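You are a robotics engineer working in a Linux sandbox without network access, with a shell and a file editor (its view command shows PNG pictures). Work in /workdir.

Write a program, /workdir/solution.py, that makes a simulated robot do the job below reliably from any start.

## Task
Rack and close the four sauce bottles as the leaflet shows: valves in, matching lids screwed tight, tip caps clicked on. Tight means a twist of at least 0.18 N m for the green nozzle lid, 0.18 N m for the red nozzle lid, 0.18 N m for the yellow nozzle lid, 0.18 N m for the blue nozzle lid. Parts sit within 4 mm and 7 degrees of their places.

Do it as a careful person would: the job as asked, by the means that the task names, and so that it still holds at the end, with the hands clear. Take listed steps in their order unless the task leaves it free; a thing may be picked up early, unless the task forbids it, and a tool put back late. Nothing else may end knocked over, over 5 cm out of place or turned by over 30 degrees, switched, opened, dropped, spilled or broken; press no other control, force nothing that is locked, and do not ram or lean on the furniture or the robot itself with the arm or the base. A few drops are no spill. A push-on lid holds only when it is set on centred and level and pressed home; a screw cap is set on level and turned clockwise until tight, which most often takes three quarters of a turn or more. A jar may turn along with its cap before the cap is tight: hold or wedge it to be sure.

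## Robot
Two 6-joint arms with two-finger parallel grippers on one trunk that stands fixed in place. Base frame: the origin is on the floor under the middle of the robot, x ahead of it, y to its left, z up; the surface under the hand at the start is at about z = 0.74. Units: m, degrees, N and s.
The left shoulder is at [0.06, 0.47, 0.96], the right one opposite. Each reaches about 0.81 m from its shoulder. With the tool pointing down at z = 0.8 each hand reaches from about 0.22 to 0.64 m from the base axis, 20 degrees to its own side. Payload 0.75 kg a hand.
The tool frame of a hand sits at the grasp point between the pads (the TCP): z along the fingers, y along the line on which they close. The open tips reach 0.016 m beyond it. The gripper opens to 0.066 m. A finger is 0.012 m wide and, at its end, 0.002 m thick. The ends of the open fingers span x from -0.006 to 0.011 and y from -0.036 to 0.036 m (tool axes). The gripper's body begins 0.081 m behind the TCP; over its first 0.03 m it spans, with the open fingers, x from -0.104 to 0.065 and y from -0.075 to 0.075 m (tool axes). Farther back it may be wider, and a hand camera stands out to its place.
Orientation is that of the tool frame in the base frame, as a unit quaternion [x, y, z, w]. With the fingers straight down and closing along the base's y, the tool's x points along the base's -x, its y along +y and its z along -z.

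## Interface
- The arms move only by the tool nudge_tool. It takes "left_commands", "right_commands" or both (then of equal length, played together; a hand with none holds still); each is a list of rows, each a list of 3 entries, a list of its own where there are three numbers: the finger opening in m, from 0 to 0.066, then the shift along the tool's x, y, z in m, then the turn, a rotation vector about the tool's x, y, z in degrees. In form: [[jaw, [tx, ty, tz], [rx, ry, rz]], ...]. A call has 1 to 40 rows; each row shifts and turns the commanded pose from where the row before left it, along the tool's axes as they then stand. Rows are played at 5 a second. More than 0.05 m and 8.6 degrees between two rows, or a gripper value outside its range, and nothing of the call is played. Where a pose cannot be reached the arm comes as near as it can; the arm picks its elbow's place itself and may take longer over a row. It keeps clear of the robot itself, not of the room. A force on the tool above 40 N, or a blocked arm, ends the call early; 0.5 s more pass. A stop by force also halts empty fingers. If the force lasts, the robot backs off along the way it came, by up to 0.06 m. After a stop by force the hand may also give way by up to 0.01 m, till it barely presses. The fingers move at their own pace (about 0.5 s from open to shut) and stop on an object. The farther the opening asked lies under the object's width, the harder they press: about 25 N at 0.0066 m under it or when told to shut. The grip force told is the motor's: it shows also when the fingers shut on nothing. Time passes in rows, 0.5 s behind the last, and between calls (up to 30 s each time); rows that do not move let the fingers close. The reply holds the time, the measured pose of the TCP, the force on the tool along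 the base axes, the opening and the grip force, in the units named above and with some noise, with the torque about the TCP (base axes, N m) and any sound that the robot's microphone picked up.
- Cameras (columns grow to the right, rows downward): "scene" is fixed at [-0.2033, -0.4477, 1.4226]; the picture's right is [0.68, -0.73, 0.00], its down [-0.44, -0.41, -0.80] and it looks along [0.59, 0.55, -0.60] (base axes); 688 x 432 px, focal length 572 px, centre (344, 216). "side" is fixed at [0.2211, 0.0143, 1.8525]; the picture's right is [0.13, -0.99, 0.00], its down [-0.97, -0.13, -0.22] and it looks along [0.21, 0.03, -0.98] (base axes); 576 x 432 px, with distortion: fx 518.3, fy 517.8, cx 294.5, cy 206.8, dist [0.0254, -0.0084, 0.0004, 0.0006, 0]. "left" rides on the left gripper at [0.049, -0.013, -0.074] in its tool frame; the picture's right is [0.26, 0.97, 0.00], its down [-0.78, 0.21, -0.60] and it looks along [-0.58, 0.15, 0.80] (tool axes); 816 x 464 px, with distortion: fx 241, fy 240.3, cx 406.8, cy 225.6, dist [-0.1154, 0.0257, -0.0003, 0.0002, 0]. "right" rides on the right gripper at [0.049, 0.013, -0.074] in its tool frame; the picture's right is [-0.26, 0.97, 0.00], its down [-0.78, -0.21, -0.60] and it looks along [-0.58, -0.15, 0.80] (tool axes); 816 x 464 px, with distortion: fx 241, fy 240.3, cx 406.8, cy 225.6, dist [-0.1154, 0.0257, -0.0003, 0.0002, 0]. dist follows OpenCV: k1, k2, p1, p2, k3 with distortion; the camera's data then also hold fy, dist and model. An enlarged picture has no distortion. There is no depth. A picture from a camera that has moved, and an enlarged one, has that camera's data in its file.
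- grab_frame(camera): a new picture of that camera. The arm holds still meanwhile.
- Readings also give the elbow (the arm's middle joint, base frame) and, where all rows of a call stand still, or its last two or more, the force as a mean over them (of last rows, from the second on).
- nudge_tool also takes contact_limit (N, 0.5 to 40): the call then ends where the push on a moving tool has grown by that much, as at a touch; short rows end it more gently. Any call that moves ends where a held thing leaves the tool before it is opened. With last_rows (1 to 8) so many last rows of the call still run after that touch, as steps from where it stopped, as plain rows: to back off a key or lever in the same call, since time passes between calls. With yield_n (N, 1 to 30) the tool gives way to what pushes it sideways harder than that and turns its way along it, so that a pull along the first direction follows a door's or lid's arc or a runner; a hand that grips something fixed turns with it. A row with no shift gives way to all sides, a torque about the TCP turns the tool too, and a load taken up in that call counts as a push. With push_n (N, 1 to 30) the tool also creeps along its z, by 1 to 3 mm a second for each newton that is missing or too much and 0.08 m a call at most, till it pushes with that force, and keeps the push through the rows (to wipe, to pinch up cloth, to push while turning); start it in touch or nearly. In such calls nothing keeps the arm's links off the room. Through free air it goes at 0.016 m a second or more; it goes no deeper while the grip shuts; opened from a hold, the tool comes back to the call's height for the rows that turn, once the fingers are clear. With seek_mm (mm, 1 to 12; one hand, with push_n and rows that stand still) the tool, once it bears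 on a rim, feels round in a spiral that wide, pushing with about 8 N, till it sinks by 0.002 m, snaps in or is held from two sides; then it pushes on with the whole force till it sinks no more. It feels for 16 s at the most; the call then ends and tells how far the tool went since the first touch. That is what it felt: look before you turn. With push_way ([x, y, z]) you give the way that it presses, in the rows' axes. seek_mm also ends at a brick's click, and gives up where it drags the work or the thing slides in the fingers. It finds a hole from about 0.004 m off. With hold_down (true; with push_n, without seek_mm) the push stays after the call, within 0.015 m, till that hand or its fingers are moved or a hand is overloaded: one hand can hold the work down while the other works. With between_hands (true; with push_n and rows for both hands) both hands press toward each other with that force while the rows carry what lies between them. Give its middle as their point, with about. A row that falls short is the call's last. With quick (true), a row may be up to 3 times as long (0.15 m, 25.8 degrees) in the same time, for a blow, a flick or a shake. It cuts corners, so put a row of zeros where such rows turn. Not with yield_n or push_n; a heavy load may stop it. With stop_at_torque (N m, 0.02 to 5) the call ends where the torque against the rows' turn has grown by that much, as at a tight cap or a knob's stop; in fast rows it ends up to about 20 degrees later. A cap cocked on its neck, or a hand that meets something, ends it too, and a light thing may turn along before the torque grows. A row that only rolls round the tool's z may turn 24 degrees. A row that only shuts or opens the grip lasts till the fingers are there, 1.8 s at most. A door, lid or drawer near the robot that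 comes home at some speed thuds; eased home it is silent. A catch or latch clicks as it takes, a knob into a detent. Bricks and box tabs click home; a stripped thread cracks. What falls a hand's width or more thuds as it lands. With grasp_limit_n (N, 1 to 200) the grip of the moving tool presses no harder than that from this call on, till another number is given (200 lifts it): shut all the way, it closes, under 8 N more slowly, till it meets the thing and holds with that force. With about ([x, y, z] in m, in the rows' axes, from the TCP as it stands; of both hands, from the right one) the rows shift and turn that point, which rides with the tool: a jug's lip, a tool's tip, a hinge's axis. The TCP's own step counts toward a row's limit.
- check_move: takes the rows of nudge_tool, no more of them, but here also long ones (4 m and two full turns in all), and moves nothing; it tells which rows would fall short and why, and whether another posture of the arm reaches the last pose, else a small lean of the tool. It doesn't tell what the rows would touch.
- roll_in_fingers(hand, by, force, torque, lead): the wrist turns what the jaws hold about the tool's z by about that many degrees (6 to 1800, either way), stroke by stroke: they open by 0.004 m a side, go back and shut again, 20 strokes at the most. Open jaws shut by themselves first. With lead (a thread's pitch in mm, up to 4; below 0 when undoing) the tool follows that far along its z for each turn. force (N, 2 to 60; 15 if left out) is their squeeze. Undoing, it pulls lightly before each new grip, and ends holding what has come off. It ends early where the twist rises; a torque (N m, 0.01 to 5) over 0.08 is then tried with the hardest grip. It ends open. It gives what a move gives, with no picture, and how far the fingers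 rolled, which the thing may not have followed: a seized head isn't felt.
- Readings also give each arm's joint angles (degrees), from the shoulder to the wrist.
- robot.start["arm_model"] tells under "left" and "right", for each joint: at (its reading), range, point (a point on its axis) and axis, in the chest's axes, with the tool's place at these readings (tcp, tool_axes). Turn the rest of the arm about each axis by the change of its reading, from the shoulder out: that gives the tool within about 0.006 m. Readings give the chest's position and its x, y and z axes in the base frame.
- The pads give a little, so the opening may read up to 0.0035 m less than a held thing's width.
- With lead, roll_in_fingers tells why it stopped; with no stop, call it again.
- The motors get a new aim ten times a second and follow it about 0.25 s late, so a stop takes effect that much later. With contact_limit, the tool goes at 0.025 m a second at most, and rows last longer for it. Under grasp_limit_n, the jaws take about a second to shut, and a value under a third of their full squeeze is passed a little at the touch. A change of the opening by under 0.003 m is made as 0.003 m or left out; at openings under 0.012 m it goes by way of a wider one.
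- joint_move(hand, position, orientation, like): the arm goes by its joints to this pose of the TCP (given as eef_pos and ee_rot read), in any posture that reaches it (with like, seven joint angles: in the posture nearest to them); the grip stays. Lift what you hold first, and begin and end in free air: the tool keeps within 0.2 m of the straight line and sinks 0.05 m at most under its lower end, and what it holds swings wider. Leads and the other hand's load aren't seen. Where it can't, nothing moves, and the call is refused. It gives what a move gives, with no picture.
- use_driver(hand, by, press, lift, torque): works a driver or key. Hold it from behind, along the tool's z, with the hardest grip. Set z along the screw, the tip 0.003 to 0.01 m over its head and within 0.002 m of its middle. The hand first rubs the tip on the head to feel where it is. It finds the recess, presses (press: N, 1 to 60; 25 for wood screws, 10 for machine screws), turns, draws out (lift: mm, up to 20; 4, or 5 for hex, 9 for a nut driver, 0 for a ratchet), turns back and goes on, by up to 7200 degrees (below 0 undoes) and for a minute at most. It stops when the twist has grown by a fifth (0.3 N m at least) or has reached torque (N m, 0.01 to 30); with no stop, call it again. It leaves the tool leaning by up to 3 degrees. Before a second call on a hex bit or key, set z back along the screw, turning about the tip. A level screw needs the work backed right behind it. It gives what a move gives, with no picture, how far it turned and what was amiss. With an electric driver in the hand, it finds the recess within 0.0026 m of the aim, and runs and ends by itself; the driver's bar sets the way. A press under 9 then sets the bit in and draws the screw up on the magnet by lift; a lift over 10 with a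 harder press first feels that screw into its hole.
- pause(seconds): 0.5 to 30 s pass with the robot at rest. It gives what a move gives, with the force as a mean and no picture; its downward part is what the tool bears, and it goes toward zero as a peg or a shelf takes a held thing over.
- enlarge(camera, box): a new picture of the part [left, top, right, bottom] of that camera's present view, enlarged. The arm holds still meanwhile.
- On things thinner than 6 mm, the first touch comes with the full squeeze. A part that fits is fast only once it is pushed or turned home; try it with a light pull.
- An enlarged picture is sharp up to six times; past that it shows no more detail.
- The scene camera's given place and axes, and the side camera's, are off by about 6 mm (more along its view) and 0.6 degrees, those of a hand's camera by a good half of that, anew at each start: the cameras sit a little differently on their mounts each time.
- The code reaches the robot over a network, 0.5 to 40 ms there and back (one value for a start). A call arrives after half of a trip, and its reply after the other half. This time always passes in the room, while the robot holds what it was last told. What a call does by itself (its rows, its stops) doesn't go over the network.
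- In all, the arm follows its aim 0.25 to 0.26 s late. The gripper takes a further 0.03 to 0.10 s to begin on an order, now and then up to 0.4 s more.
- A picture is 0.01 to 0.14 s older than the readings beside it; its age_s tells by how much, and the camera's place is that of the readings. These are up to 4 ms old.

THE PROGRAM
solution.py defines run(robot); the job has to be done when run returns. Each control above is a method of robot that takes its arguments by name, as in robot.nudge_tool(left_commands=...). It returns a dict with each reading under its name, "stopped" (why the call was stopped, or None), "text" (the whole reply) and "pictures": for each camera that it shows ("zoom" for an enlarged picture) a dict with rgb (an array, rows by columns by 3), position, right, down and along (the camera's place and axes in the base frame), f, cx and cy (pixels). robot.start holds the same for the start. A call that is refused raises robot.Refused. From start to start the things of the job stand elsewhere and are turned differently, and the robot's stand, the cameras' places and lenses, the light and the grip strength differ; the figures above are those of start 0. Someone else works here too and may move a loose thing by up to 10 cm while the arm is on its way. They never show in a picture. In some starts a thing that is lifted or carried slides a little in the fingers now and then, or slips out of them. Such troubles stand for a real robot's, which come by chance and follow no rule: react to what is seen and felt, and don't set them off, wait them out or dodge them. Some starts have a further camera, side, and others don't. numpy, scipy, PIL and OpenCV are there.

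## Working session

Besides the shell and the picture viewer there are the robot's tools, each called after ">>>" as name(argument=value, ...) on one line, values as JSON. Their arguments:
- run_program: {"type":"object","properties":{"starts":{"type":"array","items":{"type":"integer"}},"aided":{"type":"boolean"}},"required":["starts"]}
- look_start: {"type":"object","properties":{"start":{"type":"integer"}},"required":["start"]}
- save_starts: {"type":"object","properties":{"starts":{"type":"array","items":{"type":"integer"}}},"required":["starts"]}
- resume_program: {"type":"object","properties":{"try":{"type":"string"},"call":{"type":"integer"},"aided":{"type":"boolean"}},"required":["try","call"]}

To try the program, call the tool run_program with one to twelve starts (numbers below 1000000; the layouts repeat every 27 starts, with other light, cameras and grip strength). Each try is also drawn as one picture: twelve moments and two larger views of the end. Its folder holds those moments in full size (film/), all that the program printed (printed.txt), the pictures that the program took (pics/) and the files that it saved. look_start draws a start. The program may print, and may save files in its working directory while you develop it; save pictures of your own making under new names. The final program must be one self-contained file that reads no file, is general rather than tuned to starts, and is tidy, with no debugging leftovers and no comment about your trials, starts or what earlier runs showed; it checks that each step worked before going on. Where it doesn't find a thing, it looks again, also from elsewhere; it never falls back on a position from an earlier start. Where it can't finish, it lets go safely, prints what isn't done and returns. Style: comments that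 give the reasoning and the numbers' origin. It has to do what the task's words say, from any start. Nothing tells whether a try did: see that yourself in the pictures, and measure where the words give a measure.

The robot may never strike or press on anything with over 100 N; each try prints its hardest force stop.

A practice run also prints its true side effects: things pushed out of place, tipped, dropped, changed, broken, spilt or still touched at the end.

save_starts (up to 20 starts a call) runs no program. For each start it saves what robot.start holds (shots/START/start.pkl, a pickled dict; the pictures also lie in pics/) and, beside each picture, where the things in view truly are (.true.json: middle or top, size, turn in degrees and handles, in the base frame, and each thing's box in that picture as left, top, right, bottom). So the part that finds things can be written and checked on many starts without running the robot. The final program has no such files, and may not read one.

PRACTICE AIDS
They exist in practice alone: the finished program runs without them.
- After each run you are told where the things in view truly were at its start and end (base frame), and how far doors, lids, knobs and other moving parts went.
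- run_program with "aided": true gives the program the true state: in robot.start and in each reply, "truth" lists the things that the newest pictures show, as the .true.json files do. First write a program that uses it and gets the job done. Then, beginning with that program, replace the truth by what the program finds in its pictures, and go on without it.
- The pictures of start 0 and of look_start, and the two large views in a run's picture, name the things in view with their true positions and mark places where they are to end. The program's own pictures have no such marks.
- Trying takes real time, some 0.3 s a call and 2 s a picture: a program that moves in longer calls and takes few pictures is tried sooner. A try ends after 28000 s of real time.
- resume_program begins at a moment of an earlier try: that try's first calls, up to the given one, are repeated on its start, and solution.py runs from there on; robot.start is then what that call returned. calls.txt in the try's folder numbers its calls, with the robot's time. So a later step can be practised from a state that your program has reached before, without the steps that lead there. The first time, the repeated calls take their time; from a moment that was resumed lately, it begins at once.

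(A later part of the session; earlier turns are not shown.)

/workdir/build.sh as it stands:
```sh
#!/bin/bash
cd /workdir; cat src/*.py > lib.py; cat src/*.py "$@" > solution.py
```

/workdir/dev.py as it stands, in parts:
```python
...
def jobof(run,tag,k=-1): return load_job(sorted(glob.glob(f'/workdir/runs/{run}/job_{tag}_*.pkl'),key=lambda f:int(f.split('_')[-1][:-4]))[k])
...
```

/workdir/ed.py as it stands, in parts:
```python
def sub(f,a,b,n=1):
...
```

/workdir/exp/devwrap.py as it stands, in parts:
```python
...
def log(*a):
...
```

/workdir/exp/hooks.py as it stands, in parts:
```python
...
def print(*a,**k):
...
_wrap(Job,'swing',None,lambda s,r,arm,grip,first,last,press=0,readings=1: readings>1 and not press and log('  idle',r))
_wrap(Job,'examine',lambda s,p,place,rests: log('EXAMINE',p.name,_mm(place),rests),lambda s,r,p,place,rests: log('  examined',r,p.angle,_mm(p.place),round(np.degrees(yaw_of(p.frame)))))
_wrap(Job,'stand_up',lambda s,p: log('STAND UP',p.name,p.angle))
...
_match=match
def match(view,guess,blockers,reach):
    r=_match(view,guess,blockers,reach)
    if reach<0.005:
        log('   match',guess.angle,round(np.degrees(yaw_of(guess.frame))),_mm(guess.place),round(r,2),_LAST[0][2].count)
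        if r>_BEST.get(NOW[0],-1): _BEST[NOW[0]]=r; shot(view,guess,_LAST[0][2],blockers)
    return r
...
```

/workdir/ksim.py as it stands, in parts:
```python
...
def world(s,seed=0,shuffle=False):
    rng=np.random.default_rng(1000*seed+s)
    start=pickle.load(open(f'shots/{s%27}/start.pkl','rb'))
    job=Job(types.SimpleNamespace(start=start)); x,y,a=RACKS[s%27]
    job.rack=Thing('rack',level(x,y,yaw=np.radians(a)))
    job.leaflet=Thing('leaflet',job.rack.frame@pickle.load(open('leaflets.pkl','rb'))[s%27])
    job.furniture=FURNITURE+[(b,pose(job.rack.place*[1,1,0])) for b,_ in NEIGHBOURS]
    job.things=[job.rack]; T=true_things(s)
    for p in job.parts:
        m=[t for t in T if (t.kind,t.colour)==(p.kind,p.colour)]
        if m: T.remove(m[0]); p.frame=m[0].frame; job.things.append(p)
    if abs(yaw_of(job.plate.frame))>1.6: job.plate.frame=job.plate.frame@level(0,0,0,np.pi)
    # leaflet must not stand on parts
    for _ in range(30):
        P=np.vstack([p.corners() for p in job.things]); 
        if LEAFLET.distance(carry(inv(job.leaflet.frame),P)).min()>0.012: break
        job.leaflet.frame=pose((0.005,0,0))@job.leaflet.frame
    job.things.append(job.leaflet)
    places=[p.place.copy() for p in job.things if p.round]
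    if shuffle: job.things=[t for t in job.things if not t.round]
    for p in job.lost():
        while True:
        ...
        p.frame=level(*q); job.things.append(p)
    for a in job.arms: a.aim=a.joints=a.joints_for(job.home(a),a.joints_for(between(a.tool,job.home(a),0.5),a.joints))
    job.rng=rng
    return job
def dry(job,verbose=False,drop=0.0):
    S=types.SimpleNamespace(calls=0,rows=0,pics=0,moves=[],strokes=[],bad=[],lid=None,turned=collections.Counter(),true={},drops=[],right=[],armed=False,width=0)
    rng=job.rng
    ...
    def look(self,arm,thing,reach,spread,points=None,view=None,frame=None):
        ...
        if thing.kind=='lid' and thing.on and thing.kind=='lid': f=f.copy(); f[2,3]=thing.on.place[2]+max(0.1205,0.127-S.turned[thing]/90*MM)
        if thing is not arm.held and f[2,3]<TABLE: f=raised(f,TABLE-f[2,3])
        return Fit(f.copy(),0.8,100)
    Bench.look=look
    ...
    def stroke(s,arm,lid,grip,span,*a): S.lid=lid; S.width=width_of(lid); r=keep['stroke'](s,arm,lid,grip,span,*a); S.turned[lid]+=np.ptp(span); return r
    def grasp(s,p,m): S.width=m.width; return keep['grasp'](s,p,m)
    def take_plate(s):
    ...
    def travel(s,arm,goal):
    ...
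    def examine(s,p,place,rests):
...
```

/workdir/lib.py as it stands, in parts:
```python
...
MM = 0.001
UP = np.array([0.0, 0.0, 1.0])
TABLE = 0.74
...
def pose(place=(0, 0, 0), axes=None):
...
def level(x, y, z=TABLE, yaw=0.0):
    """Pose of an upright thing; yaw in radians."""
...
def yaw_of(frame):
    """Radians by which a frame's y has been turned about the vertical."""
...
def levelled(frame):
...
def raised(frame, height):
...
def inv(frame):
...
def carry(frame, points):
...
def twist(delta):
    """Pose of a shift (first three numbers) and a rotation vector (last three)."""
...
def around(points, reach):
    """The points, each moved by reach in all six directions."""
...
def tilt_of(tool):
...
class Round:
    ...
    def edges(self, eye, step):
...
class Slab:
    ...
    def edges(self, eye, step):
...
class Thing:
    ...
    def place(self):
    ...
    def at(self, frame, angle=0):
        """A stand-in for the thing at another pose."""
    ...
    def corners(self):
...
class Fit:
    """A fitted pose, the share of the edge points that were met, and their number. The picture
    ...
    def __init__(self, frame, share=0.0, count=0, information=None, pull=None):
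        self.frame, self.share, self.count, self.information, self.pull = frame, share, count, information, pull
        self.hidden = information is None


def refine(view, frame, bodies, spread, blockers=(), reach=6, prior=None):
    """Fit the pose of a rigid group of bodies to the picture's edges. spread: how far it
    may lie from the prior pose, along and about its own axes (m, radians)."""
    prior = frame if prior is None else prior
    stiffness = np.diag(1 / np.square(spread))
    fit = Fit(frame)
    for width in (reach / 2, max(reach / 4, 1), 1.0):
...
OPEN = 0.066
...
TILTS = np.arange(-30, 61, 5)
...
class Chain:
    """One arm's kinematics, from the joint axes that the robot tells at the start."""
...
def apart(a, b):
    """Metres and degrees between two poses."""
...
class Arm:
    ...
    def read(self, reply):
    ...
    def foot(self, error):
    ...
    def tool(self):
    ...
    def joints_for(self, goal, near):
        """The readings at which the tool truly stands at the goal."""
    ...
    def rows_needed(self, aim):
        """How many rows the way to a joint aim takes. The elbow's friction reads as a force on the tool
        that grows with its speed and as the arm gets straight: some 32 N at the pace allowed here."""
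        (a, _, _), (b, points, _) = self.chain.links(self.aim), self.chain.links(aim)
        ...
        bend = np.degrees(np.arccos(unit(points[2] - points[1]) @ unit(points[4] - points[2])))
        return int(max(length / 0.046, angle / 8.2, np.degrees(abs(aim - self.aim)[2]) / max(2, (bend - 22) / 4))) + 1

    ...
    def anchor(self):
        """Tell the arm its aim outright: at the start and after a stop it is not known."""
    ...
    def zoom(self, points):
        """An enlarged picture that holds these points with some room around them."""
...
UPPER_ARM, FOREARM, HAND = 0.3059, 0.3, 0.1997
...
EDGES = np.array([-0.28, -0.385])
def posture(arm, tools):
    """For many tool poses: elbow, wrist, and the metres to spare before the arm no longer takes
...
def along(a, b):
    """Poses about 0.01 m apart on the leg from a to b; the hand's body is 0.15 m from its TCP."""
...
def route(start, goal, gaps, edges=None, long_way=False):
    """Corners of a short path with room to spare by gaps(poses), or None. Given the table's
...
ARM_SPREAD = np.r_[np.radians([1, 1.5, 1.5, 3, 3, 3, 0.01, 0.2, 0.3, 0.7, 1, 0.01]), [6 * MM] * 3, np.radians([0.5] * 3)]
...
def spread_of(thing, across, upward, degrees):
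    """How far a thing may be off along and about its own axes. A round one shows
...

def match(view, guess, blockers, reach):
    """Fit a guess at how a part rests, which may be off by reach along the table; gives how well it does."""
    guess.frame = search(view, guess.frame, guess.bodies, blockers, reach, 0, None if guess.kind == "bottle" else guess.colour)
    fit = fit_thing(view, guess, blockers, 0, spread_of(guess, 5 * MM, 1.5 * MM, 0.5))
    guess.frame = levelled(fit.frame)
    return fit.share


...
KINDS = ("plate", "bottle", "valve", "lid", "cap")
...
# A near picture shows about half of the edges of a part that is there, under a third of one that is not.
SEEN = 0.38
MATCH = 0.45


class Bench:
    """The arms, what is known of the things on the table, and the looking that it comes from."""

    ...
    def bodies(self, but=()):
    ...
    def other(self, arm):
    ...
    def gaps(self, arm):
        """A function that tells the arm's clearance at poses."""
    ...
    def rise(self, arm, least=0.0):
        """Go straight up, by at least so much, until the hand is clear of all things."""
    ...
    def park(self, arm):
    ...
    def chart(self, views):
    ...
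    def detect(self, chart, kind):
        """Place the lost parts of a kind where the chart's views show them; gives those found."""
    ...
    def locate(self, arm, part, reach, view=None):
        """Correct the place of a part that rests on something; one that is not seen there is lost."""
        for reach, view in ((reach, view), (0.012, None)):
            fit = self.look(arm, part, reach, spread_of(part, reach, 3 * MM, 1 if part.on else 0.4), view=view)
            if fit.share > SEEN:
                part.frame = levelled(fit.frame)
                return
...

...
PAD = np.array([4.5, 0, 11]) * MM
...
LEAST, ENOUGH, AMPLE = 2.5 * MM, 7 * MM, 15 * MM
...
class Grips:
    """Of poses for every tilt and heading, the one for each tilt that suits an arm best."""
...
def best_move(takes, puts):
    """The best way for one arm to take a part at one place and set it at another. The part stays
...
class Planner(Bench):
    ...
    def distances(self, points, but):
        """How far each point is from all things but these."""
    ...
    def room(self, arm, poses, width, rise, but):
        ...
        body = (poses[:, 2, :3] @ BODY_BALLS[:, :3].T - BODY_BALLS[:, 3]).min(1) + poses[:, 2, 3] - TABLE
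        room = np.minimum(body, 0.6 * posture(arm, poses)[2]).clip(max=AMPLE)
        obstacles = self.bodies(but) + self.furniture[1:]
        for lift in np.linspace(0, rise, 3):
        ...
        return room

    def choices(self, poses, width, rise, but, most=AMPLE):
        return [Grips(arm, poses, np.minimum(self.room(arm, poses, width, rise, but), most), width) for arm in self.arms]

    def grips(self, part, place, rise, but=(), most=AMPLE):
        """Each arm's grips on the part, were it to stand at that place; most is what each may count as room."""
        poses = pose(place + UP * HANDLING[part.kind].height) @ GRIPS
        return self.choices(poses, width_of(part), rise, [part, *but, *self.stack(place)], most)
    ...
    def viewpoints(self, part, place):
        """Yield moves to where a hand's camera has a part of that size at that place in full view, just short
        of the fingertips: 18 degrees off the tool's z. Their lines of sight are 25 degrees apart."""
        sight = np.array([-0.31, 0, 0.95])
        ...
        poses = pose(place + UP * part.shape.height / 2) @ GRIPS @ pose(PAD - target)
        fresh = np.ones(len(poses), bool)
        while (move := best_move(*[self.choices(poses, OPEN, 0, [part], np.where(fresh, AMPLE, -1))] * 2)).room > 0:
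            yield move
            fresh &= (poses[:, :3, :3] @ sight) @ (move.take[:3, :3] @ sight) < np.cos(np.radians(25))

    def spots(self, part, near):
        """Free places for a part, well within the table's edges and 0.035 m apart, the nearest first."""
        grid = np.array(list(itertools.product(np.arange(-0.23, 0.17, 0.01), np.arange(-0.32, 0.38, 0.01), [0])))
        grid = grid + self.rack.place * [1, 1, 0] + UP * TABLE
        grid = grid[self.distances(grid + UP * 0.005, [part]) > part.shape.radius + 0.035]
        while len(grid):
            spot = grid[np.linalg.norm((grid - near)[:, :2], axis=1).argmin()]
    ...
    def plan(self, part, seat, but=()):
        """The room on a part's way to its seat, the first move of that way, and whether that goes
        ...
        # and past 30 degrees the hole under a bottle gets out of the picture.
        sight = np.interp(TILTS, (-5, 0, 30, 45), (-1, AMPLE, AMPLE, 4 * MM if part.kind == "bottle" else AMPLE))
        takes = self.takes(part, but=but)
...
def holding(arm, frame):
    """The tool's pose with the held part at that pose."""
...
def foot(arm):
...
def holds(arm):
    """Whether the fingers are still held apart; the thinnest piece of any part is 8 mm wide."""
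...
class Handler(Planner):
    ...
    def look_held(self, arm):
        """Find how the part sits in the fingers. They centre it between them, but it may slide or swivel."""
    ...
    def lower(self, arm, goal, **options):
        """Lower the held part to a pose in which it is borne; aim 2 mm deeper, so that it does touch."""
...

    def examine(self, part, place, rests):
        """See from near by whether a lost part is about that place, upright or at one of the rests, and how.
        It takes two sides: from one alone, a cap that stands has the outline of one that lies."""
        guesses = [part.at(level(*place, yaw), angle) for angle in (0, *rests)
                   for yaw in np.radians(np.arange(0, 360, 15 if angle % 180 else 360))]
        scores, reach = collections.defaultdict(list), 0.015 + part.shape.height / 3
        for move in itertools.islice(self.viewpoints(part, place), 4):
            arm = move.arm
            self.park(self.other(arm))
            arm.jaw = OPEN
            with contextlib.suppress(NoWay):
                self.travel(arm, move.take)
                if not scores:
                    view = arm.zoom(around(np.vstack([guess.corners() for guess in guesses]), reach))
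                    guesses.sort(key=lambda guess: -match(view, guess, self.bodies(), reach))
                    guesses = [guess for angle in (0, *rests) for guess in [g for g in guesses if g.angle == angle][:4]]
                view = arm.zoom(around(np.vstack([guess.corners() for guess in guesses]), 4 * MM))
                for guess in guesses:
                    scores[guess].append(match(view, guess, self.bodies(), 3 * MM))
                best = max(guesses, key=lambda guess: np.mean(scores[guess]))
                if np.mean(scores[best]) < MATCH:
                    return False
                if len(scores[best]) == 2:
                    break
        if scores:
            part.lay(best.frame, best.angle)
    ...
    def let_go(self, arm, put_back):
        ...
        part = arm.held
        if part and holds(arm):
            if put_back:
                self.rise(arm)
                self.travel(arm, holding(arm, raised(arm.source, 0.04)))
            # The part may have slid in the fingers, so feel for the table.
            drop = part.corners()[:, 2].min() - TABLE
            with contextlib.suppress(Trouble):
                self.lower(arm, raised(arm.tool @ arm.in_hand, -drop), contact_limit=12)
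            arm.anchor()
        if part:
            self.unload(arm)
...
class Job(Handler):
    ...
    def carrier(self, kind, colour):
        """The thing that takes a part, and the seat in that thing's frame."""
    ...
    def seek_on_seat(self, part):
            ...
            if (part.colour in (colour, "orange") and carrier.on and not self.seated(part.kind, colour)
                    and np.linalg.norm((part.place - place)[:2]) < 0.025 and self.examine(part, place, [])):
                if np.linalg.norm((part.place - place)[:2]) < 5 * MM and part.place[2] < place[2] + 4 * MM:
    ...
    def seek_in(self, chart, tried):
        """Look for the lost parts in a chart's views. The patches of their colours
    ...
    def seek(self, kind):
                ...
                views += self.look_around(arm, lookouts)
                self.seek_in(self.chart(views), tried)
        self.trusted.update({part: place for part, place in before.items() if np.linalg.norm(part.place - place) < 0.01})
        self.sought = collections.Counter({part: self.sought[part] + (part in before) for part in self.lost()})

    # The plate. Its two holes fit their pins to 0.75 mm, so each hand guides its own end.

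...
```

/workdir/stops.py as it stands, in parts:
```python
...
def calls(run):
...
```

```bash
cd /workdir && export OMP_NUM_THREADS=1 && python3 stops.py $(cd runs; ls -d 03[1-5]_*) 2>&1 | cut -c1-260; python3 - <<'E'
from stops import *
for run,rng in (('035_start47',range(149,160)),('035_start43',range(116,123))):
    C=calls(run); st=C[0][3]; ch=Chain(st['arm_model']['left'],np.array(st['chest position']))
    for n,name,k,r,t in C:
        if n in rng and 'left_eef_pos' in r:
            T=pose(r['left_eef_pos'],Rotation.from_quat(r['left_ee_rot']).as_matrix()); w=T[:3,3]-HAND*T[:3,2]
            print(n,name,T[:3,3].round(4),np.linalg.norm(w-ch.shoulder).round(4),r['left_joint angles'],r['left_contact_force'],[np.round(np.array(x[1])*1000,1).tolist() for x in k.get('left_commands',[])][:22] if r.get('stopped') else '')
E
```

```text
032_start12 170 left row 3 (left hand): the force on the tool passed i rows 27 from [ 0.566 -0.018  0.958] at [ 0.551 -0.017  0.939] ext 0.585 J [ 39  52   0  41  27  52 -40] F [-15.3, 12.8, -3.6]
032_start12 174 left row 3 (left hand): the force on the tool passed i rows 27 from [ 0.553 -0.016  0.995] at [ 0.543 -0.016  0.954] ext 0.589 J [ 40  51   0  38  24  57 -36] F [-17.1, 14.2, -5.8]
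032_start12 208 left row 3 (left hand): the force on the tool passed i rows 28 from [ 0.563 -0.018  0.953] at [ 0.544 -0.017  0.937] ext 0.579 J [ 39  50   0  46  28  50 -42] F [-14.9, 10.6, -3.5]
032_start12 240 left row 3 (left hand): the force on the tool passed i rows 28 from [ 0.564 -0.018  0.953] at [ 0.547 -0.018  0.937] ext 0.584 J [ 39  51   0  42  27  52 -41] F [-13.9, 11.6, -3.8]
032_start12 527 left row 4 (left hand): the force on the tool passed i rows 4 from [0.565 0.127 0.907] at [0.567 0.129 0.908] ext 0.591 J [ 27  53   0  37  21  81 -66] F [16.8, -7.3, 6.6]
032_start12 643 left row 4 (left hand): the force on the tool passed i rows 4 from [0.56  0.126 0.907] at [0.56  0.128 0.908] ext 0.547 J [ 32  40   0  62   9  57 -24] F [11.2, -6.7, 5.5]
032_start4 141 left row 6 (left hand): the held thing left the tool;  rows 15 from [0.415 0.378 0.898] at [0.452 0.276 0.922] ext 0.429 J [ 28  13   0 101  -4  55  12] F [-0.8, 1.1, -0.7]
032_start7 352 left row 3 (left hand): the force on the tool passed i rows 4 from [0.509 0.077 0.907] at [0.51  0.077 0.908] ext 0.552 J [40 40  0 60  3 62 -4] F [8.5, -7.3, 5.8]
032_start9 109 left row 22 (left hand): the force on the tool passed  rows 22 from [0.637 0.266 0.895] at [ 0.474 -0.049  0.938] ext 0.591 J [ 50  51   0  36   4  64 -10] F [-13.9, 16.4, -4.9]
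032_start9 163 left row 7 (left hand): the force on the tool passed i rows 24 from [ 0.464 -0.118  0.953] at [ 0.54  -0.032  0.914] ext 0.585 J [ 40  54   0  41  27  51 -41] F [-12.6, 10.2, -3.0]
032_start9 166 left row 4 (left hand): the force on the tool passed i rows 16 from [ 0.54  -0.032  0.914] at [0.54  0.013 0.877] ext 0.56 J [ 37  50   0  56  33  46 -52] F [-14.6, 9.4, -1.8]
032_start9 193 left row 22 (left hand): the force on the tool passed  rows 22 from [0.639 0.265 0.895] at [ 0.471 -0.05   0.937] ext 0.59 J [ 50  51   0  37   4  65 -10] F [-13.2, 16.0, -5.4]
032_start9 271 left row 5 (left hand): the held thing left the tool;  rows 22 from [0.408 0.321 0.896] at [0.361 0.24  0.916] ext 0.288 J [  21   -1    0  134   70   36 -106] F [0.7, 0.0, 1.1]
032_start9 745 left row 4 (left hand): the held thing left the tool;  rows 4 from [0.465 0.031 0.906] at [0.474 0.039 0.906] ext 0.586 J [ 41  51   0  41  15  81 -67] F [12.2, -11.2, 7.0]
032_start9 929 left row 3 (left hand): the force on the tool passed i rows 4 from [0.461 0.027 0.906] at [0.462 0.028 0.907] ext 0.553 J [47 41  0 59  2 62 -5] F [3.6, -4.6, 4.7]
032_start9 931 left ft hand): the held thing left the tool; the comma rows 0 from [0.462 0.028 0.907] at [0.462 0.027 0.911] ext 0.553 J [47 40  0 59  2 62 -5] F [-1.7, 1.7, 0.1]
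032_start9 950 right row 8 (right hand): the held thing left the tool; rows 21 from [ 0.263 -0.256  0.803] at [ 0.372 -0.148  0.86 ] ext 0.411 J [ 36  21   0 106  32  46 -78] F [2.6, 1.7, -0.7]
033_start17 198 left row 3 (left hand): the force on the tool passed i rows 7 from [ 0.566 -0.052  0.932] at [ 0.565 -0.052  0.932] ext 0.59 J [ 42  56   0  37  20  41 -26] F [-13.5, 11.8, -3.9]
033_start17 202 left row 6 (left hand): the force on the tool changed  rows 9 from [0.624 0.269 0.915] at [0.625 0.269 0.874] ext 0.509 J [ 33  42   0  77 -63  51  99] F [2.7, -1.3, 1.2]
033_start3 386 right row 6 (right hand): the force on the tool changed rows 18 from [ 0.255 -0.391  0.816] at [ 0.254 -0.391  0.776] ext 0.29 J [ 24  19   0 134  -2  51  -1] F [2.3, 0.1, 3.2]
033_start3 428 right row 5 (right hand): the force on the tool changed rows 17 from [ 0.252 -0.392  0.815] at [ 0.252 -0.392  0.775] ext 0.273 J [ 24  16   0 138  -2  46  -2] F [-0.7, -2.3, 0.7]
033_start3 472 right row 5 (right hand): the force on the tool changed rows 18 from [ 0.249 -0.397  0.814] at [ 0.248 -0.395  0.773] ext 0.297 J [ 19  21   0 132   3  55  -1] F [1.0, 1.9, 1.5]
033_start3 686 right row 5 (right hand): the force on the tool changed rows 18 from [ 0.247 -0.393  0.814] at [ 0.246 -0.392  0.777] ext 0.265 J [ 24  14   0 139  -1  44  -2] F [-1.8, -0.2, 1.1]
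033_start3 732 right row 5 (right hand): the force on the tool changed rows 17 from [ 0.245 -0.394  0.817] at [ 0.245 -0.394  0.779] ext 0.266 J [ 25  14   0 139  -3  46   1] F [3.9, 2.1, 2.2]
033_start3 776 right row 5 (right hand): the force on the tool changed rows 18 from [ 0.244 -0.395  0.811] at [ 0.243 -0.396  0.775] ext 0.278 J [ 23  18   0 136  -2  50  -2] F [0.1, -1.1, 2.8]
033_start3 819 right row 5 (right hand): the force on the tool changed rows 18 from [ 0.243 -0.397  0.811] at [ 0.241 -0.397  0.773] ext 0.258 J [ 23  15   0 141  -2  43  -2] F [4.2, 1.6, 2.3]
033_start3 862 right row 5 (right hand): the force on the tool changed rows 18 from [ 0.243 -0.401  0.812] at [ 0.242 -0.4    0.773] ext 0.291 J [ 23  21   0 134  -2  54  -2] F [1.8, 1.9, -0.5]
033_start3 959 right row 5 (right hand): the force on the tool changed rows 17 from [ 0.243 -0.4    0.817] at [ 0.242 -0.399  0.777] ext 0.259 J [ 23  14   0 141  -2  44  -1] F [-0.3, 1.2, 1.5]
034_start18 329 left row 6 (left hand): the held thing left the tool;  rows 8 from [0.586 0.394 0.779] at [0.588 0.394 0.87 ] ext 0.575 J [   0   51    0   48   22   93 -123] F [12.7, 0.7, 1.8]
034_start24 433 right row 7 (right hand): the force on the tool changed rows 7 from [ 0.32  -0.155  0.808] at [ 0.32  -0.156  0.769] ext 0.51 J [  31   58    0   76   43   96 -152] F [0.3, -0.6, 1.0]
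034_start24 610 right row 7 (right hand): the force on the tool changed rows 7 from [ 0.314 -0.158  0.808] at [ 0.314 -0.157  0.769] ext 0.498 J [  32   54    0   81   40   91 -153] F [4.9, 2.3, 0.4]
034_start24 856 right row 7 (right hand): the force on the tool changed rows 7 from [ 0.313 -0.16   0.809] at [ 0.313 -0.159  0.77 ] ext 0.494 J [  32   54    0   82   41   90 -154] F [5.0, 2.6, 0.2]
034_start24 902 right row 7 (right hand): the force on the tool changed rows 7 from [ 0.314 -0.161  0.806] at [ 0.314 -0.161  0.766] ext 0.495 J [  32   54    0   82   40   90 -155] F [8.4, 4.4, -0.6]
035_start43 121 left row 20 (left hand): the force on the tool passed  rows 40 from [0.738 0.278 0.883] at [0.68 0.09 0.9 ] ext 0.575 J [32 54  0 48 -8 26  1] F [-14.0, 8.8, -2.3]
035_start43 125 left row 6 (left hand): the force on the tool changed  rows 9 from [0.738 0.279 0.909] at [0.74  0.279 0.867] ext 0.58 J [  7  59   0  45  50  44 -76] F [13.2, -0.8, -0.5]
035_start43 304 right row 2 (right hand): the force on the tool changed rows 5 from [0.393 0.091 0.913] at [0.394 0.092 0.905] ext 0.57 J [ 70  51   0  51 -48  59  78] F [-0.3, -0.7, -2.8]
035_start47 156 left row 4 (left hand): the force on the tool passed i rows 4 from [0.768 0.301 0.881] at [0.766 0.301 0.889] ext 0.586 J [14 58  0 41 -5 36  3] F [-7.1, 1.5, -1.8]
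035_start47 160 left row 1 (left hand): the force on the tool changed  rows 5 from [0.768 0.301 0.92 ] at [0.768 0.301 0.92 ] ext 0.59 J [14 56  0 38 -5 39  3] F [-1.1, 0.8, -2.2]
035_start49 99 left row 4 (left hand): the held thing left the tool;  rows 4 from [0.366 0.438 0.881] at [0.367 0.438 0.903] ext 0.323 J [ 20  -2   0 127 -27  57 107] F [-2.4, 1.6, 0.0]
035_start49 858 right row 1 (right hand): the force on the tool passed  rows 2 from [0.229 0.064 0.756] at [0.229 0.064 0.756] ext 0.521 J [61 53  0 73 45 54 74] F [2.3, 3.0, -0.7]
035_start49 905 right row 1 (right hand): the force on the tool passed  rows 2 from [0.229 0.065 0.756] at [0.23  0.066 0.756] ext 0.523 J [61 53  0 72 45 54 74] F [0.9, 3.0, -0.4]
035_start49 920 left row 1 (left hand): the force on the tool passed i rows 2 from [0.227 0.066 0.752] at [0.227 0.065 0.752] ext 0.544 J [63 58  0 63 10 92 23] F [-1.9, 3.4, 1.6]
035_start49 936 left row 1 (left hand): the force on the tool passed i rows 2 from [0.223 0.076 0.75 ] at [0.223 0.075 0.75 ] ext 0.413 J [ 52  38   0 105  49  48  57] F [1.3, -0.5, 2.5]
035_start49 944 left row 10 (left hand): the force on the tool passed  rows 10 from [0.222 0.062 0.802] at [0.227 0.064 0.752] ext 0.548 J [63 58  0 62 10 94 23] F [-1.6, 4.8, 2.4]
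035_start49 951 left row 10 (left hand): the force on the tool passed  rows 10 from [0.229 0.064 0.807] at [0.228 0.064 0.752] ext 0.548 J [63 58  0 62 10 93 23] F [0.6, -0.1, 1.4]
149 nudge_tool [0.7679 0.3022 0.9031] 0.5877 [14.3, 57.1, 0.0, 39.3, -5.8, 37.1, 3.9] [2.3, -0.5, 3.5] 
151 nudge_tool [0.7665 0.3007 0.8779] 0.5838 [14.3, 58.1, 0.0, 42.2, -5.8, 33.2, 3.7] [4.4, 0.1, 2.7] 
153 nudge_tool [0.7681 0.3003 0.8808] 0.5864 [14.3, 58.5, 0.0, 40.7, -5.5, 34.4, 3.5] [-16.6, 3.6, 1.3] 
154 nudge_tool [0.768  0.3008 0.8807] 0.5851 [14.2, 58.3, 0.0, 41.2, -5.2, 33.8, 3.4] [24.1, -6.1, -3.2] 
155 nudge_tool [0.7677 0.301  0.8806] 0.5844 [14.2, 58.1, 0.0, 41.7, -5.4, 33.4, 3.4] [22.3, -5.7, -0.5] 
156 nudge_tool [0.766  0.3013 0.8888] 0.5859 [14.2, 57.6, 0.0, 40.8, -5.0, 35.6, 3.0] [-7.1, 1.5, -1.8] [[-16.6, 1.4, -11.1], [-7.3, 0.0, -6.8], [-2.5, 0.7, -2.3], [0.0, 0.0, 0.0]]
157 joint_move [0.7655 0.3013 0.8883] 0.586 [14.2, 57.6, 0.0, 40.8, -4.9, 35.8, 3.0] [2.4, -0.9, -2.6] 
158 nudge_tool [0.767  0.3008 0.9032] 0.5887 [14.2, 57.3, 0.0, 38.5, -4.5, 38.1, 2.7] [-2.5, 0.4, -7.6] 
159 nudge_tool [0.7682 0.3011 0.92  ] 0.5907 [14.2, 56.5, 0.0, 37.1, -4.7, 39.7, 2.7] [9.2, -2.5, -7.1] 
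117 nudge_tool [0.7362 0.2771 0.8669] 0.5801 [7.3, 59.1, 0.0, 44.8, 49.1, 44.6, -75.3] [-18.0, 1.9, 2.3] 
118 nudge_tool [0.7371 0.2771 0.8672] 0.5801 [7.2, 59.2, 0.0, 44.9, 49.6, 44.3, -75.6] [-2.6, 0.4, 2.3] 
119 nudge_tool [0.7381 0.2776 0.8833] 0.5823 [7.2, 58.2, 0.0, 43.5, 47.5, 45.8, -72.8] [4.1, -0.3, -8.9] 
121 nudge_tool [0.6804 0.0897 0.9003] 0.5752 [32.4, 54.1, 0.0, 48.1, -7.5, 26.3, 1.2] [-14.0, 8.8, -2.3] [[1.2, -5.8, 4.0], [1.5, -5.9, 3.8], [-4.0, -7.8, 2.7], [-3.6, -8.1, 2.2], [-7.5, -17.3, 4.9], [-5.6, -12.1, 2.9], [-1.8, -4.1, 0.9], [7.2, -8.2, 16.1], [-11.2, -14.5, 10.5], [-12.1, -16.6, 10.9], [-8.0, -11.8, 7.1], [-1.9, -4.5, 2.3], [-21.2, -4.8, -13.9], [-19.7, -13.0, -7.3], [-13.9, -15.2, -6.1], [-9.3, -10.4, -4.4], [-3.0, -3.5, -1.5], [5.0, -7.4, -1.7], [-6.3, -12.8, -8.1], [-4.6, -9.5, -6.3], [-1.5, -3.1, -2.1], [3.6, -6.2, -7.9]]
122 joint_move [0.6805 0.0907 0.8997] 0.5753 [32.4, 54.1, 0.0, 48.0, -7.5, 26.8, 1.5] [-7.5, 5.3, -4.1] 
```

```bash
cd /workdir && export OMP_NUM_THREADS=1 && sed -n 53,66p runs/035_start43/dev.txt; cat > t66.py <<'E'
from dev import *
import lib,time
job=jobof('035_start43','bottlered',0)
part=job.part('bottle','red'); carrier,seat=job.carrier('bottle','red'); place=carry(carrier.frame,seat)
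room,move,direct=job.plan(part,place); print(room,direct,move.arm.hand,tilt_of(move.take))
for t in job.things:
    if t.round: print(t.name,t.place.round(3),end='; ')
print()
takes=job.takes(part); puts=job.grips(part,place,0.066)
for a,b in zip(takes,puts): print(a.arm.hand,'\n',TILTS,'\n',(a.room*1000).round().astype(int),'\n',(b.room*1000).round().astype(int))
arm=move.arm; part.frame=level(*part.place,yaw_of(move.take)); arm.in_hand=inv(move.take)@part.frame; arm.held=part; arm.jaw=0.0; arm.width=0.041
start=raised(move.take,0.02); goal=raised(move.put,0.066)
arm.joints=arm.joints_for(start,arm.joints); 
g=job.gaps(arm); print(g(np.array([start,goal])),posture(arm,np.array([start,goal]))[2])
for dz in (0,0.002,0.004,-0.002,-0.004):
  for dx in (0,0.003):
    G=pose((dx,0,dz))@goal; r=route(start,G,g,job.rack.place[:2]+EDGES); print(dx,dz,g(G[None]).round(4),r and len(r))
L=along(start,goal); print((g(L)*1000).round()); print((posture(arm,L)[2]*1000).round()); print((posture(arm,raised(L,0.06))[2]*1000).round())
E
python3 t66.py
```

```text
[79] ===== bottle red cpu 26 real 158
[79] FETCH red bottle [395.2, 88.6, 740.0] angle 0 left tilt 40 40 h 10 -40 room 6.2 to [612.5, 15.7, 875.0]
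[82]   look l red bottle  0.76 347 [-0.3, -1.9, 1.5, -0.0, -0.4, -0.0]
[82]   stands red bottle [395.3, 86.7, 741.5]
[84]   look l red bottle  0.8 675 [-0.2, 0.2, -0.3, 0.1, -0.5, 0.0]
[84]   stands red bottle [395.0, 86.9, 741.2]
[85]   settle 1 [-0.5, -0.6, 0.2]
[86]   grasped w 40.9 sq 25.1 pad-part [-0.3, -0.1, 126.5]
[88]   look l red bottle held 0.77 638 [0.1, 0.7, -0.2, 0.3, -0.5, -0.0]
[88] !! the left arm finds no free way to [0.61  0.018 0.953]
[88] RECOVER
[90]   lower from [0.0, 0.0, 20.5]
[91]   lowered [0.1, -0.4, 0.4] [0.5, -1.5, 1.6]
[95] ===== bottle red cpu 27 real 179
0.006234327474302855 True left 40.0
blue bottle [0.559 0.326 0.74 ]; green bottle [0.402 0.354 0.74 ]; red bottle [0.395 0.089 0.74 ]; yellow bottle [0.745 0.279 0.739]; green lid [ 0.523 -0.311  0.74 ]; blue lid [ 0.607 -0.259  0.74 ]; yellow lid [ 0.389 -0.278  0.74 ]; red lid [ 0.603 -0.329  0.74 ]; valve [0.482 0.27  0.74 ]; valve [ 0.428 -0.361  0.74 ]; valve [0.671 0.335 0.74 ]; valve [ 0.707 -0.296  0.74 ]; green cap [ 0.537 -0.245  0.74 ]; blue cap [ 0.379 -0.192  0.74 ]; yellow cap [ 0.712 -0.351  0.74 ]; red cap [ 0.419 -0.095  0.74 ]; 
left 
 [-30 -25 -20 -15 -10  -5   0   5  10  15  20  25  30  35  40  45  50  55  60] 
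 [15 15 15 15 15 15 15 15 15 15 15 15 15 15 15 15 15 15 15] 
 [-76 -76 -75 -75 -75 -75 -77 -66 -55 -44 -33 -23 -12 -12   6  11  10  11  10]
right 
 [-30 -25 -20 -15 -10  -5   0   5  10  15  20  25  30  35  40  45  50  55  60] 
 [-37 -37 -36 -36 -36 -36 -36 -28 -17 -10   5  15  15  15  15  15  15  15  15] 
 [-87 -87 -87 -86 -86 -86 -87 -78 -67 -56 -45 -35 -24 -14 -11 -10   8   8  10]
[0.019  0.0062] [0.0284 0.0007]
0 0 [0.0062] 3
0.003 0 [-1.] None
0 0.002 [0.0053] 3
0.003 0.002 [-1.] None
0 0.004 [0.0043] 3
0.003 0.004 [-1.] None
0 -0.002 [0.0072] 3
0.003 -0.002 [-1.] None
0 -0.004 [0.0081] 3
0.003 -0.004 [-1.] None
[19. 20. 22. 23. 25. 26. 28. 29. 31. 32. 34. 35. 37. 38. 40. 40. 40. 40. 40. 40. 36. 31. 25. 19. 14.  8.  2. -2. -1.  1.  2.  4.  5.  7.  8. 10. 11.  6.]
[28. 28. 27. 27. 26. 25. 25. 24. 24. 23. 23. 22. 22. 21. 21. 20. 20. 19. 19. 19. 19. 18. 18. 18. 18. 18. 18. 19. 19. 19. 20. 20. 21. 22. 18. 12.  7.  1.]
[ 32.  32.  31.  31.  30.  29.  29.  28.  28.  27.  27.  26.  26.  25.  25.  25.  24.  24.  24.  24.  24.  23.  23.  24.  24.  24.  24.  24.  25.  25.  22.  17.  12.
   6.   1.  -5. -11. -17.]
```

```bash
cd /workdir && cat ed.py && python3 - <<'E'
from ed import sub
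# (a) reach to spare at every height
sub('h','''        room = np.minimum(body, 0.6 * posture(arm, poses)[2]).clip(max=AMPLE)
''','''        spare = np.minimum(*(posture(arm, inv(arm.foot(arm.error)) @ raised(poses, lift))[2] for lift in (0, rise)))
        room = np.minimum(body, 0.6 * spare).clip(max=AMPLE)
''')
# (b) soft cap
sub('h','''        return [Grips(arm, poses, np.minimum(self.room(arm, poses, width, rise, but), most), width) for arm in self.arms]

    def grips(self, part, place, rise, but=(), most=AMPLE):
        """Each arm's grips on the part, were it to stand at that place; most is what each may count as room."""
''','''        """Each arm's grips among the poses. Of a pose's room, what is more than most counts only a tenth."""
        rooms = [self.room(arm, poses, width, rise, but) for arm in self.arms]
        return [Grips(arm, poses, np.minimum(room, 0.9 * most + 0.1 * room), width) for arm, room in zip(self.arms, rooms)]

    def grips(self, part, place, rise, but=(), most=AMPLE):
        """Each arm's grips on the part, were it to stand at that place."""
''')
sub('h','''(-1, AMPLE, AMPLE, 4 * MM if part.kind == "bottle" else AMPLE))''','''(-1, AMPLE, AMPLE, 5 * MM if part.kind == "bottle" else AMPLE))''')
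# (c) spots
sub('h','''        """Free places for a part, well within the table's edges and 0.035 m apart, the nearest first."""
''','''        """Free places for a part, 0.035 m apart, the nearest first: well within the table's
        edges, and within the 0.63 m from a shoulder at which the arm is still well bent."""
''')
sub('h','''        grid = grid[self.distances(grid + UP * 0.005, [part]) > part.shape.radius + 0.035]
''','''        grid = grid[cdist(grid[:, :2], [arm.chain.shoulder[:2] for arm in self.arms]).min(1) < 0.63]
        grid = grid[self.distances(grid + UP * 0.005, [part]) > part.shape.radius + 0.035]
''')
# (f) viewpoints
sub('h','''        of the fingertips: 18 degrees off the tool's z. Their lines of sight are 25 degrees apart."""''',
'''        of the fingertips: 18 degrees off the tool's z. Their lines of sight are 25 degrees apart, and if
        they can, as far from the vertical, from where a part's walls show only as a blur."""''')
sub('h','''        fresh = np.ones(len(poses), bool)
        while (move := best_move(*[self.choices(poses, OPEN, 0, [part], np.where(fresh, AMPLE, -1))] * 2)).room > 0:
            yield move
            fresh &= (poses[:, :3, :3] @ sight) @ (move.take[:3, :3] @ sight) < np.cos(np.radians(25))
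''','''        sights, alike = poses[:, :3, :3] @ sight, np.cos(np.radians(25))
        most = np.where(-sights[:, 2] > alike, 1 * MM, AMPLE)
        while (move := best_move(*[self.choices(poses, OPEN, 0, [part], most)] * 2)).room > 0:
            yield move
            most[sights @ (move.take[:3, :3] @ sight) > alike] = -1
''')
sub('c','''        self.hidden = information is None
''','''        self.hidden = information is None

    def bear(self, height, slack):
        """Keep the fit within slack of the height at which the thing must rest. From above, a wrong
        shape farther down can look the same, so each mm beyond the slack costs 0.03 of the share."""
        off = self.frame[2, 3] - height
        excess = off - np.clip(off, -slack, slack)
        self.frame, self.share = raised(self.frame, -excess), self.share - 0.03 * abs(excess) / MM
''')
sub('f','''def match(view, guess, blockers, reach):
    """Fit a guess at how a part rests, which may be off by reach along the table; gives how well it does."""
''','''def match(view, guess, blockers, reach, height, slack):
    """Fit a guess at how a part rests at that height, which may be off by reach along the table; gives how well it does."""
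''')
sub('f','''    guess.frame = levelled(fit.frame)
    return fit.share
''','''    fit.bear(height, slack)
    guess.frame = levelled(fit.frame)
    return fit.share
''')
sub('g','''SEEN = 0.38
MATCH = 0.45
''','''SEEN = 0.38
# The best of many guesses at how a part lies meets more edges by chance: up to 0.4 of them.
MATCH = 0.45
# After the calibration an arm still sees the table up to this much too high or too low.
LEEWAY = 4 * MM
''')
sub('g','''        for reach, view in ((reach, view), (0.012, None)):
            fit = self.look(arm, part, reach, spread_of(part, reach, 3 * MM, 1 if part.on else 0.4), view=view)
            if fit.share > SEEN:
''','''        # From right above, only the top of a cap has sharp edges.
        for reach, view, seen in ((reach, view, SEEN), (0.012, None, 0.3 if part.kind == "cap" else SEEN)):
            fit = self.look(arm, part, reach, spread_of(part, reach, 3 * MM, 1 if part.on else 0.4), view=view)
            if part.place[2] < TABLE + 1.5 * LEEWAY and not part.on:
                fit.bear(TABLE, LEEWAY)
            if fit.share > seen:
''')
sub('i','''    def examine(self, part, place, rests):
        """See from near by whether a lost part is about that place, upright or at one of the rests, and how.
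        It takes two sides: from one alone, a cap that stands has the outline of one that lies."""
        guesses = [part.at(level(*place, yaw), angle) for angle in (0, *rests)
                   for yaw in np.radians(np.arange(0, 360, 15 if angle % 180 else 360))]
        scores, reach = collections.defaultdict(list), 0.015 + part.shape.height / 3
        for move in itertools.islice(self.viewpoints(part, place), 4):
            arm = move.arm
            self.park(self.other(arm))
            arm.jaw = OPEN
            with contextlib.suppress(NoWay):
                self.travel(arm, move.take)
                if not scores:
                    view = arm.zoom(around(np.vstack([guess.corners() for guess in guesses]), reach))
                    guesses.sort(key=lambda guess: -match(view, guess, self.bodies(), reach))
                    guesses = [guess for angle in (0, *rests) for guess in [g for g in guesses if g.angle == angle][:4]]
                view = arm.zoom(around(np.vstack([guess.corners() for guess in guesses]), 4 * MM))
                for guess in guesses:
                    scores[guess].append(match(view, guess, self.bodies(), 3 * MM))
                best = max(guesses, key=lambda guess: np.mean(scores[guess]))
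                if np.mean(scores[best]) < MATCH:
                    return False
                if len(scores[best]) == 2:
                    break
''','''    def examine(self, part, place, rests, slack=LEEWAY):
        """See from near by whether a lost part is about that place, upright or at one of the rests, and how.
        It takes two sides: from one alone, a cap that stands has the outline of one that lies."""
        def rate(guesses, reach):
            view = arm.zoom(around(np.vstack([guess.corners() for guess in guesses]), reach + 1 * MM))
            return {guess: match(view, guess, self.bodies(), reach, place[2], slack) for guess in guesses}

        scores = {}
        for move in itertools.islice(self.viewpoints(part, place), 4):
            arm = move.arm
            self.park(self.other(arm))
            arm.jaw = OPEN
            with contextlib.suppress(NoWay):
                self.travel(arm, move.take)
                if not scores:
                    rough = rate([part.at(level(*place, yaw), angle) for angle in (0, *rests) for yaw in np.radians(
                        np.arange(0, 360, 15 if angle % 180 else 360))], 0.015 + part.shape.height / 3)
                    ranked = sorted(rough, key=rough.get, reverse=True)
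                    scores = {guess: [] for angle in (0, *rests) for guess in [g for g in ranked if g.angle == angle][:4]}
                for guess, score in rate(scores, 3 * MM).items():
                    scores[guess].append(score)
                best = max(scores, key=lambda guess: np.mean(scores[guess]))
                if np.mean(scores[best]) < MATCH:
                    # Begin anew from the next side.
                    scores = {}
                elif len(scores[best]) == 2:
                    break
''')
sub('i','''self.examine(part, place, [])):''','''self.examine(part, place, [], 0.01)):''')
sub('i','''                self.seek_in(self.chart(views), tried)
''','''                self.seek_in(self.chart(views), tried)
        # One that could not be examined may still be plain from afar as a part that stands.
        for small in KINDS[2:] if views else ():
            self.detect(self.chart(views), small)
''')
# (d) let_go
sub('i','''        if part and holds(arm):
            if put_back:
                self.rise(arm)
                self.travel(arm, holding(arm, raised(arm.source, 0.04)))
            # The part may have slid in the fingers, so feel for the table.
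            drop = part.corners()[:, 2].min() - TABLE
            with contextlib.suppress(Trouble):
                self.lower(arm, raised(arm.tool @ arm.in_hand, -drop), contact_limit=12)
            arm.anchor()
''','''        if part and holds(arm) and put_back:
            self.rise(arm)
            self.travel(arm, holding(arm, raised(arm.source, 0.03)))
            with contextlib.suppress(Trouble):
                self.look_held(arm)
            self.lower(arm, arm.source)
        elif part and holds(arm):
            # Anything may be below, so feel for it; with a limit above what friction alone can read.
            self.bodies()
            with contextlib.suppress(Trouble):
                self.lower(arm, raised(part.frame, TABLE - part.corners()[:, 2].min()), contact_limit=25)
            arm.anchor()
''')
# (e) pace
sub('d','''        that grows with its speed and as the arm gets straight: some 32 N at the pace allowed here."""''',
'''        that grows with its speed and as the arm gets straight: 24 N even at rest when it is bent by only
        30 degrees. The pace allowed here keeps that under the 40 N at which the robot stops."""''')
sub('d','''/ max(2, (bend - 22) / 4))) + 1''','''/ max(0.8, (bend - 26) / 5))) + 1''')
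sub('exp/hooks.py','''def match(view,guess,blockers,reach):
    r=_match(view,guess,blockers,reach)''','''def match(view,guess,blockers,reach,*a):
    r=_match(view,guess,blockers,reach,*a)''')
sub('exp/hooks.py',"lambda s,p,place,rests: log('EXAMINE'","lambda s,p,place,rests,*a: log('EXAMINE'")
sub('exp/hooks.py',"lambda s,r,p,place,rests: log('  examined'","lambda s,r,p,place,rests,*a: log('  examined'")
# ksim: arm errors and grasp noise
sub('ksim.py','''    for a in job.arms: a.aim=a.joints=''','''    for a in job.arms: a.error=rng.normal(0,0.6,18)*ARM_SPREAD; a.aim=a.joints=''')
sub('ksim.py','''        if thing is not arm.held and f[2,3]<TABLE''','''        if thing is arm.held and thing.round and S.fresh: S.fresh=False; f=arm.tool@pose(PAD)@twist(rng.normal(0,1,6)*[1.2e-3,0,1.2e-3,0.005,0.02,0])@pose(-PAD)@arm.in_hand
        if thing is not arm.held and f[2,3]<TABLE''')
sub('ksim.py',"def grasp(s,p,m): S.width=m.width;","def grasp(s,p,m): S.width=m.width; S.fresh=True;")
sub('ksim.py',"armed=False,width=0)","armed=False,width=0,fresh=False)")
sub('ksim.py',"        return Fit(f.copy(),0.8,100)","        return Fit(f.copy(),0.8,200,1)")
E
./build.sh exp/devwrap.py exp/hooks.py; export OMP_NUM_THREADS=1; (python3 ksim.py $(seq 0 13) > v/k1.txt 2>&1 &  python3 ksim.py $(seq 14 26) > v/k2.txt 2>&1; wait); cat v/k1.txt v/k2.txt | cut -c1-420
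```

```text
def sub(f,a,b,n=1):
    f=f if '/' in f or f.endswith('.py') else __import__('glob').glob(f'/workdir/src/{f}_*.py')[0]
    s=open(f).read(); assert s.count(a)>=1,(f,a[:80]); assert n==0 or s.count(a)==1,('many',f,a[:80]); open(f,'w').write(s.replace(a,b))
0 [0.56 0.04] OK cpu 19 calls 518 s 1121 moves 19 low [] tilt [30, 40, 20, 10, 30] l40/110/40 r45/80/40 l25/120/40 r40/115/40  
1 [0.44 0.04] OK cpu 17 calls 485 s 955 moves 17 low [] tilt [5, 20, 5, -15, 15] l10/120/40 l25/120/40 l5/120/40 r10/120/40  
2 [0.51 0.04] OK cpu 19 calls 516 s 1043 moves 20 low [] tilt [0, 20, 30, 10, 5, 20] l20/120/40 r40/105/40 l10/120/40 r25/120/40  
3 [ 0.46 -0.05] OK cpu 24 calls 504 s 966 moves 20 low [] tilt [0, 5, 25, 40, 20, 10] r25/120/40 r10/120/40 l15/120/40 r5/120/40  
4 [0.57 0.04] OK cpu 25 calls 552 s 1128 moves 21 low [] tilt [20, 30, 35, 20, 5, 30] l40/115/40 r45/55/40 l25/120/40 r40/95/40  
5 [0.46 0.09] OK cpu 24 calls 499 s 967 moves 19 low [] tilt [-5, 0, 15, 10, 25] l5/120/40 l15/120/40 l5/120/40 r25/120/40  
6 [0.46 0.03] OK cpu 18 calls 473 s 938 moves 16 low [] tilt [20, 25, 15, 40] l15/120/40 r30/120/40 l5/120/40 r15/120/40  
7 [0.5  0.03] OK cpu 20 calls 488 s 972 moves 18 low [] tilt [5, 20, 30, 10, 40] l20/120/40 r40/115/40 l10/120/40 r20/120/40  
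8 [ 0.46 -0.01] OK cpu 21 calls 496 s 961 moves 19 low [] tilt [0, 20, 30, 5, 0, 15] l25/120/40 r20/120/40 l10/120/40 r5/120/40  
9 [ 0.46 -0.02] OK cpu 19 calls 480 s 934 moves 17 low [] tilt [20, 30, 20, 0, 15] l25/120/40 r15/120/40 l10/120/40 r5/120/40  
10 [ 0.55 -0.12] FAIL 0 cpu 148 calls 20 s 41 moves 2 low [] tilt [50, 15]   ['the yellow bottle is in the way, and there is no place for it']
11 [0.55 0.05] OK cpu 14 calls 510 s 1078 moves 19 low [] tilt [25, 35, 20, 20, 30] l40/120/40 r45/80/40 l20/120/40 r40/115/40  
12 [0.56 0.09] OK cpu 19 calls 536 s 1098 moves 20 low [] tilt [0, 20, 30, 20, 40] l25/120/40 l35/100/40 l15/120/40 r45/85/40  
13 [0.46 0.02] OK cpu 17 calls 471 s 937 moves 16 low [] tilt [20, 25, 30, 40] l15/120/40 r25/120/40 l5/120/40 r10/120/40  
14 [ 0.57 -0.02] OK cpu 24 calls 536 s 1184 moves 22 low [] tilt [35, 15, 30, 25, 20, 20] l45/85/40 r40/100/40 l40/120/40 r25/120/40  
15 [ 0.51 -0.11] OK cpu 20 calls 502 s 998 moves 20 low [] tilt [20, 15, 15, 30, 5, 15] r25/120/40 r10/120/40 l40/100/40 r5/120/40  
16 [ 0.61 -0.01] OK cpu 20 calls 578 s 1264 moves 22 low [] tilt [45, 20, 40, 35, 10, 30] l50/65/40 r45/70/40 l45/95/40 r40/105/40  
17 [ 0.56 -0.03] OK cpu 23 calls 545 s 1147 moves 22 low [] tilt [40, 15, 30, 30, 10, 20] l45/75/40 r40/105/40 l40/115/40 r25/120/40  
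18 [0.5  0.03] OK cpu 21 calls 490 s 1003 moves 18 low [] tilt [20, 30, 5, 15, 15] l25/120/40 r40/120/40 l10/120/40 r20/120/40  
19 [ 0.52 -0.06] OK cpu 22 calls 504 s 1026 moves 19 low [] tilt [35, 25, 15, 25, 0, 15] r40/110/40 r20/120/40 l35/120/40 r10/120/40  
20 [ 0.61 -0.01] OK cpu 23 calls 651 s 1386 moves 25 low [('green cap', 2.5), ('yellow lid', 1.0)] tilt [40, 10, 40, 30, 5, 30] l45/70/40 l40/100/40 r40/95/40 r50/30/30  
21 [0.45 0.1 ] OK cpu 20 calls 490 s 940 moves 18 low [] tilt [-5, 5, 20, 5, 25] l5/120/40 l15/120/40 l5/120/40 r25/120/40  
22 [0.47 0.08] OK cpu 22 calls 500 s 1005 moves 19 low [] tilt [5, 20, 15, 35] l5/120/40 l20/120/40 l5/120/40 r20/120/40  
23 [0.52 0.02] OK cpu 19 calls 488 s 1034 moves 18 low [] tilt [20, 35, 20, 5, 20] l30/120/40 r40/100/40 l15/120/40 r20/120/40  
24 [0.52 0.04] OK cpu 20 calls 488 s 1035 moves 18 low [] tilt [20, 30, 10, 35, 20] l25/120/40 r45/100/40 l10/120/40 r25/120/40  
25 [ 0.57 -0.01] OK cpu 20 calls 520 s 1159 moves 20 low [] tilt [20, 35, 5, 30, 25, 20] l45/85/40 r40/100/40 l40/120/40 r25/120/40  
26 [0.52 0.03] OK cpu 19 calls 502 s 1062 moves 20 low [] tilt [5, 20, 35, 35, 5, 20] l30/120/40 r40/100/40 l15/120/40 r25/120/40  
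```

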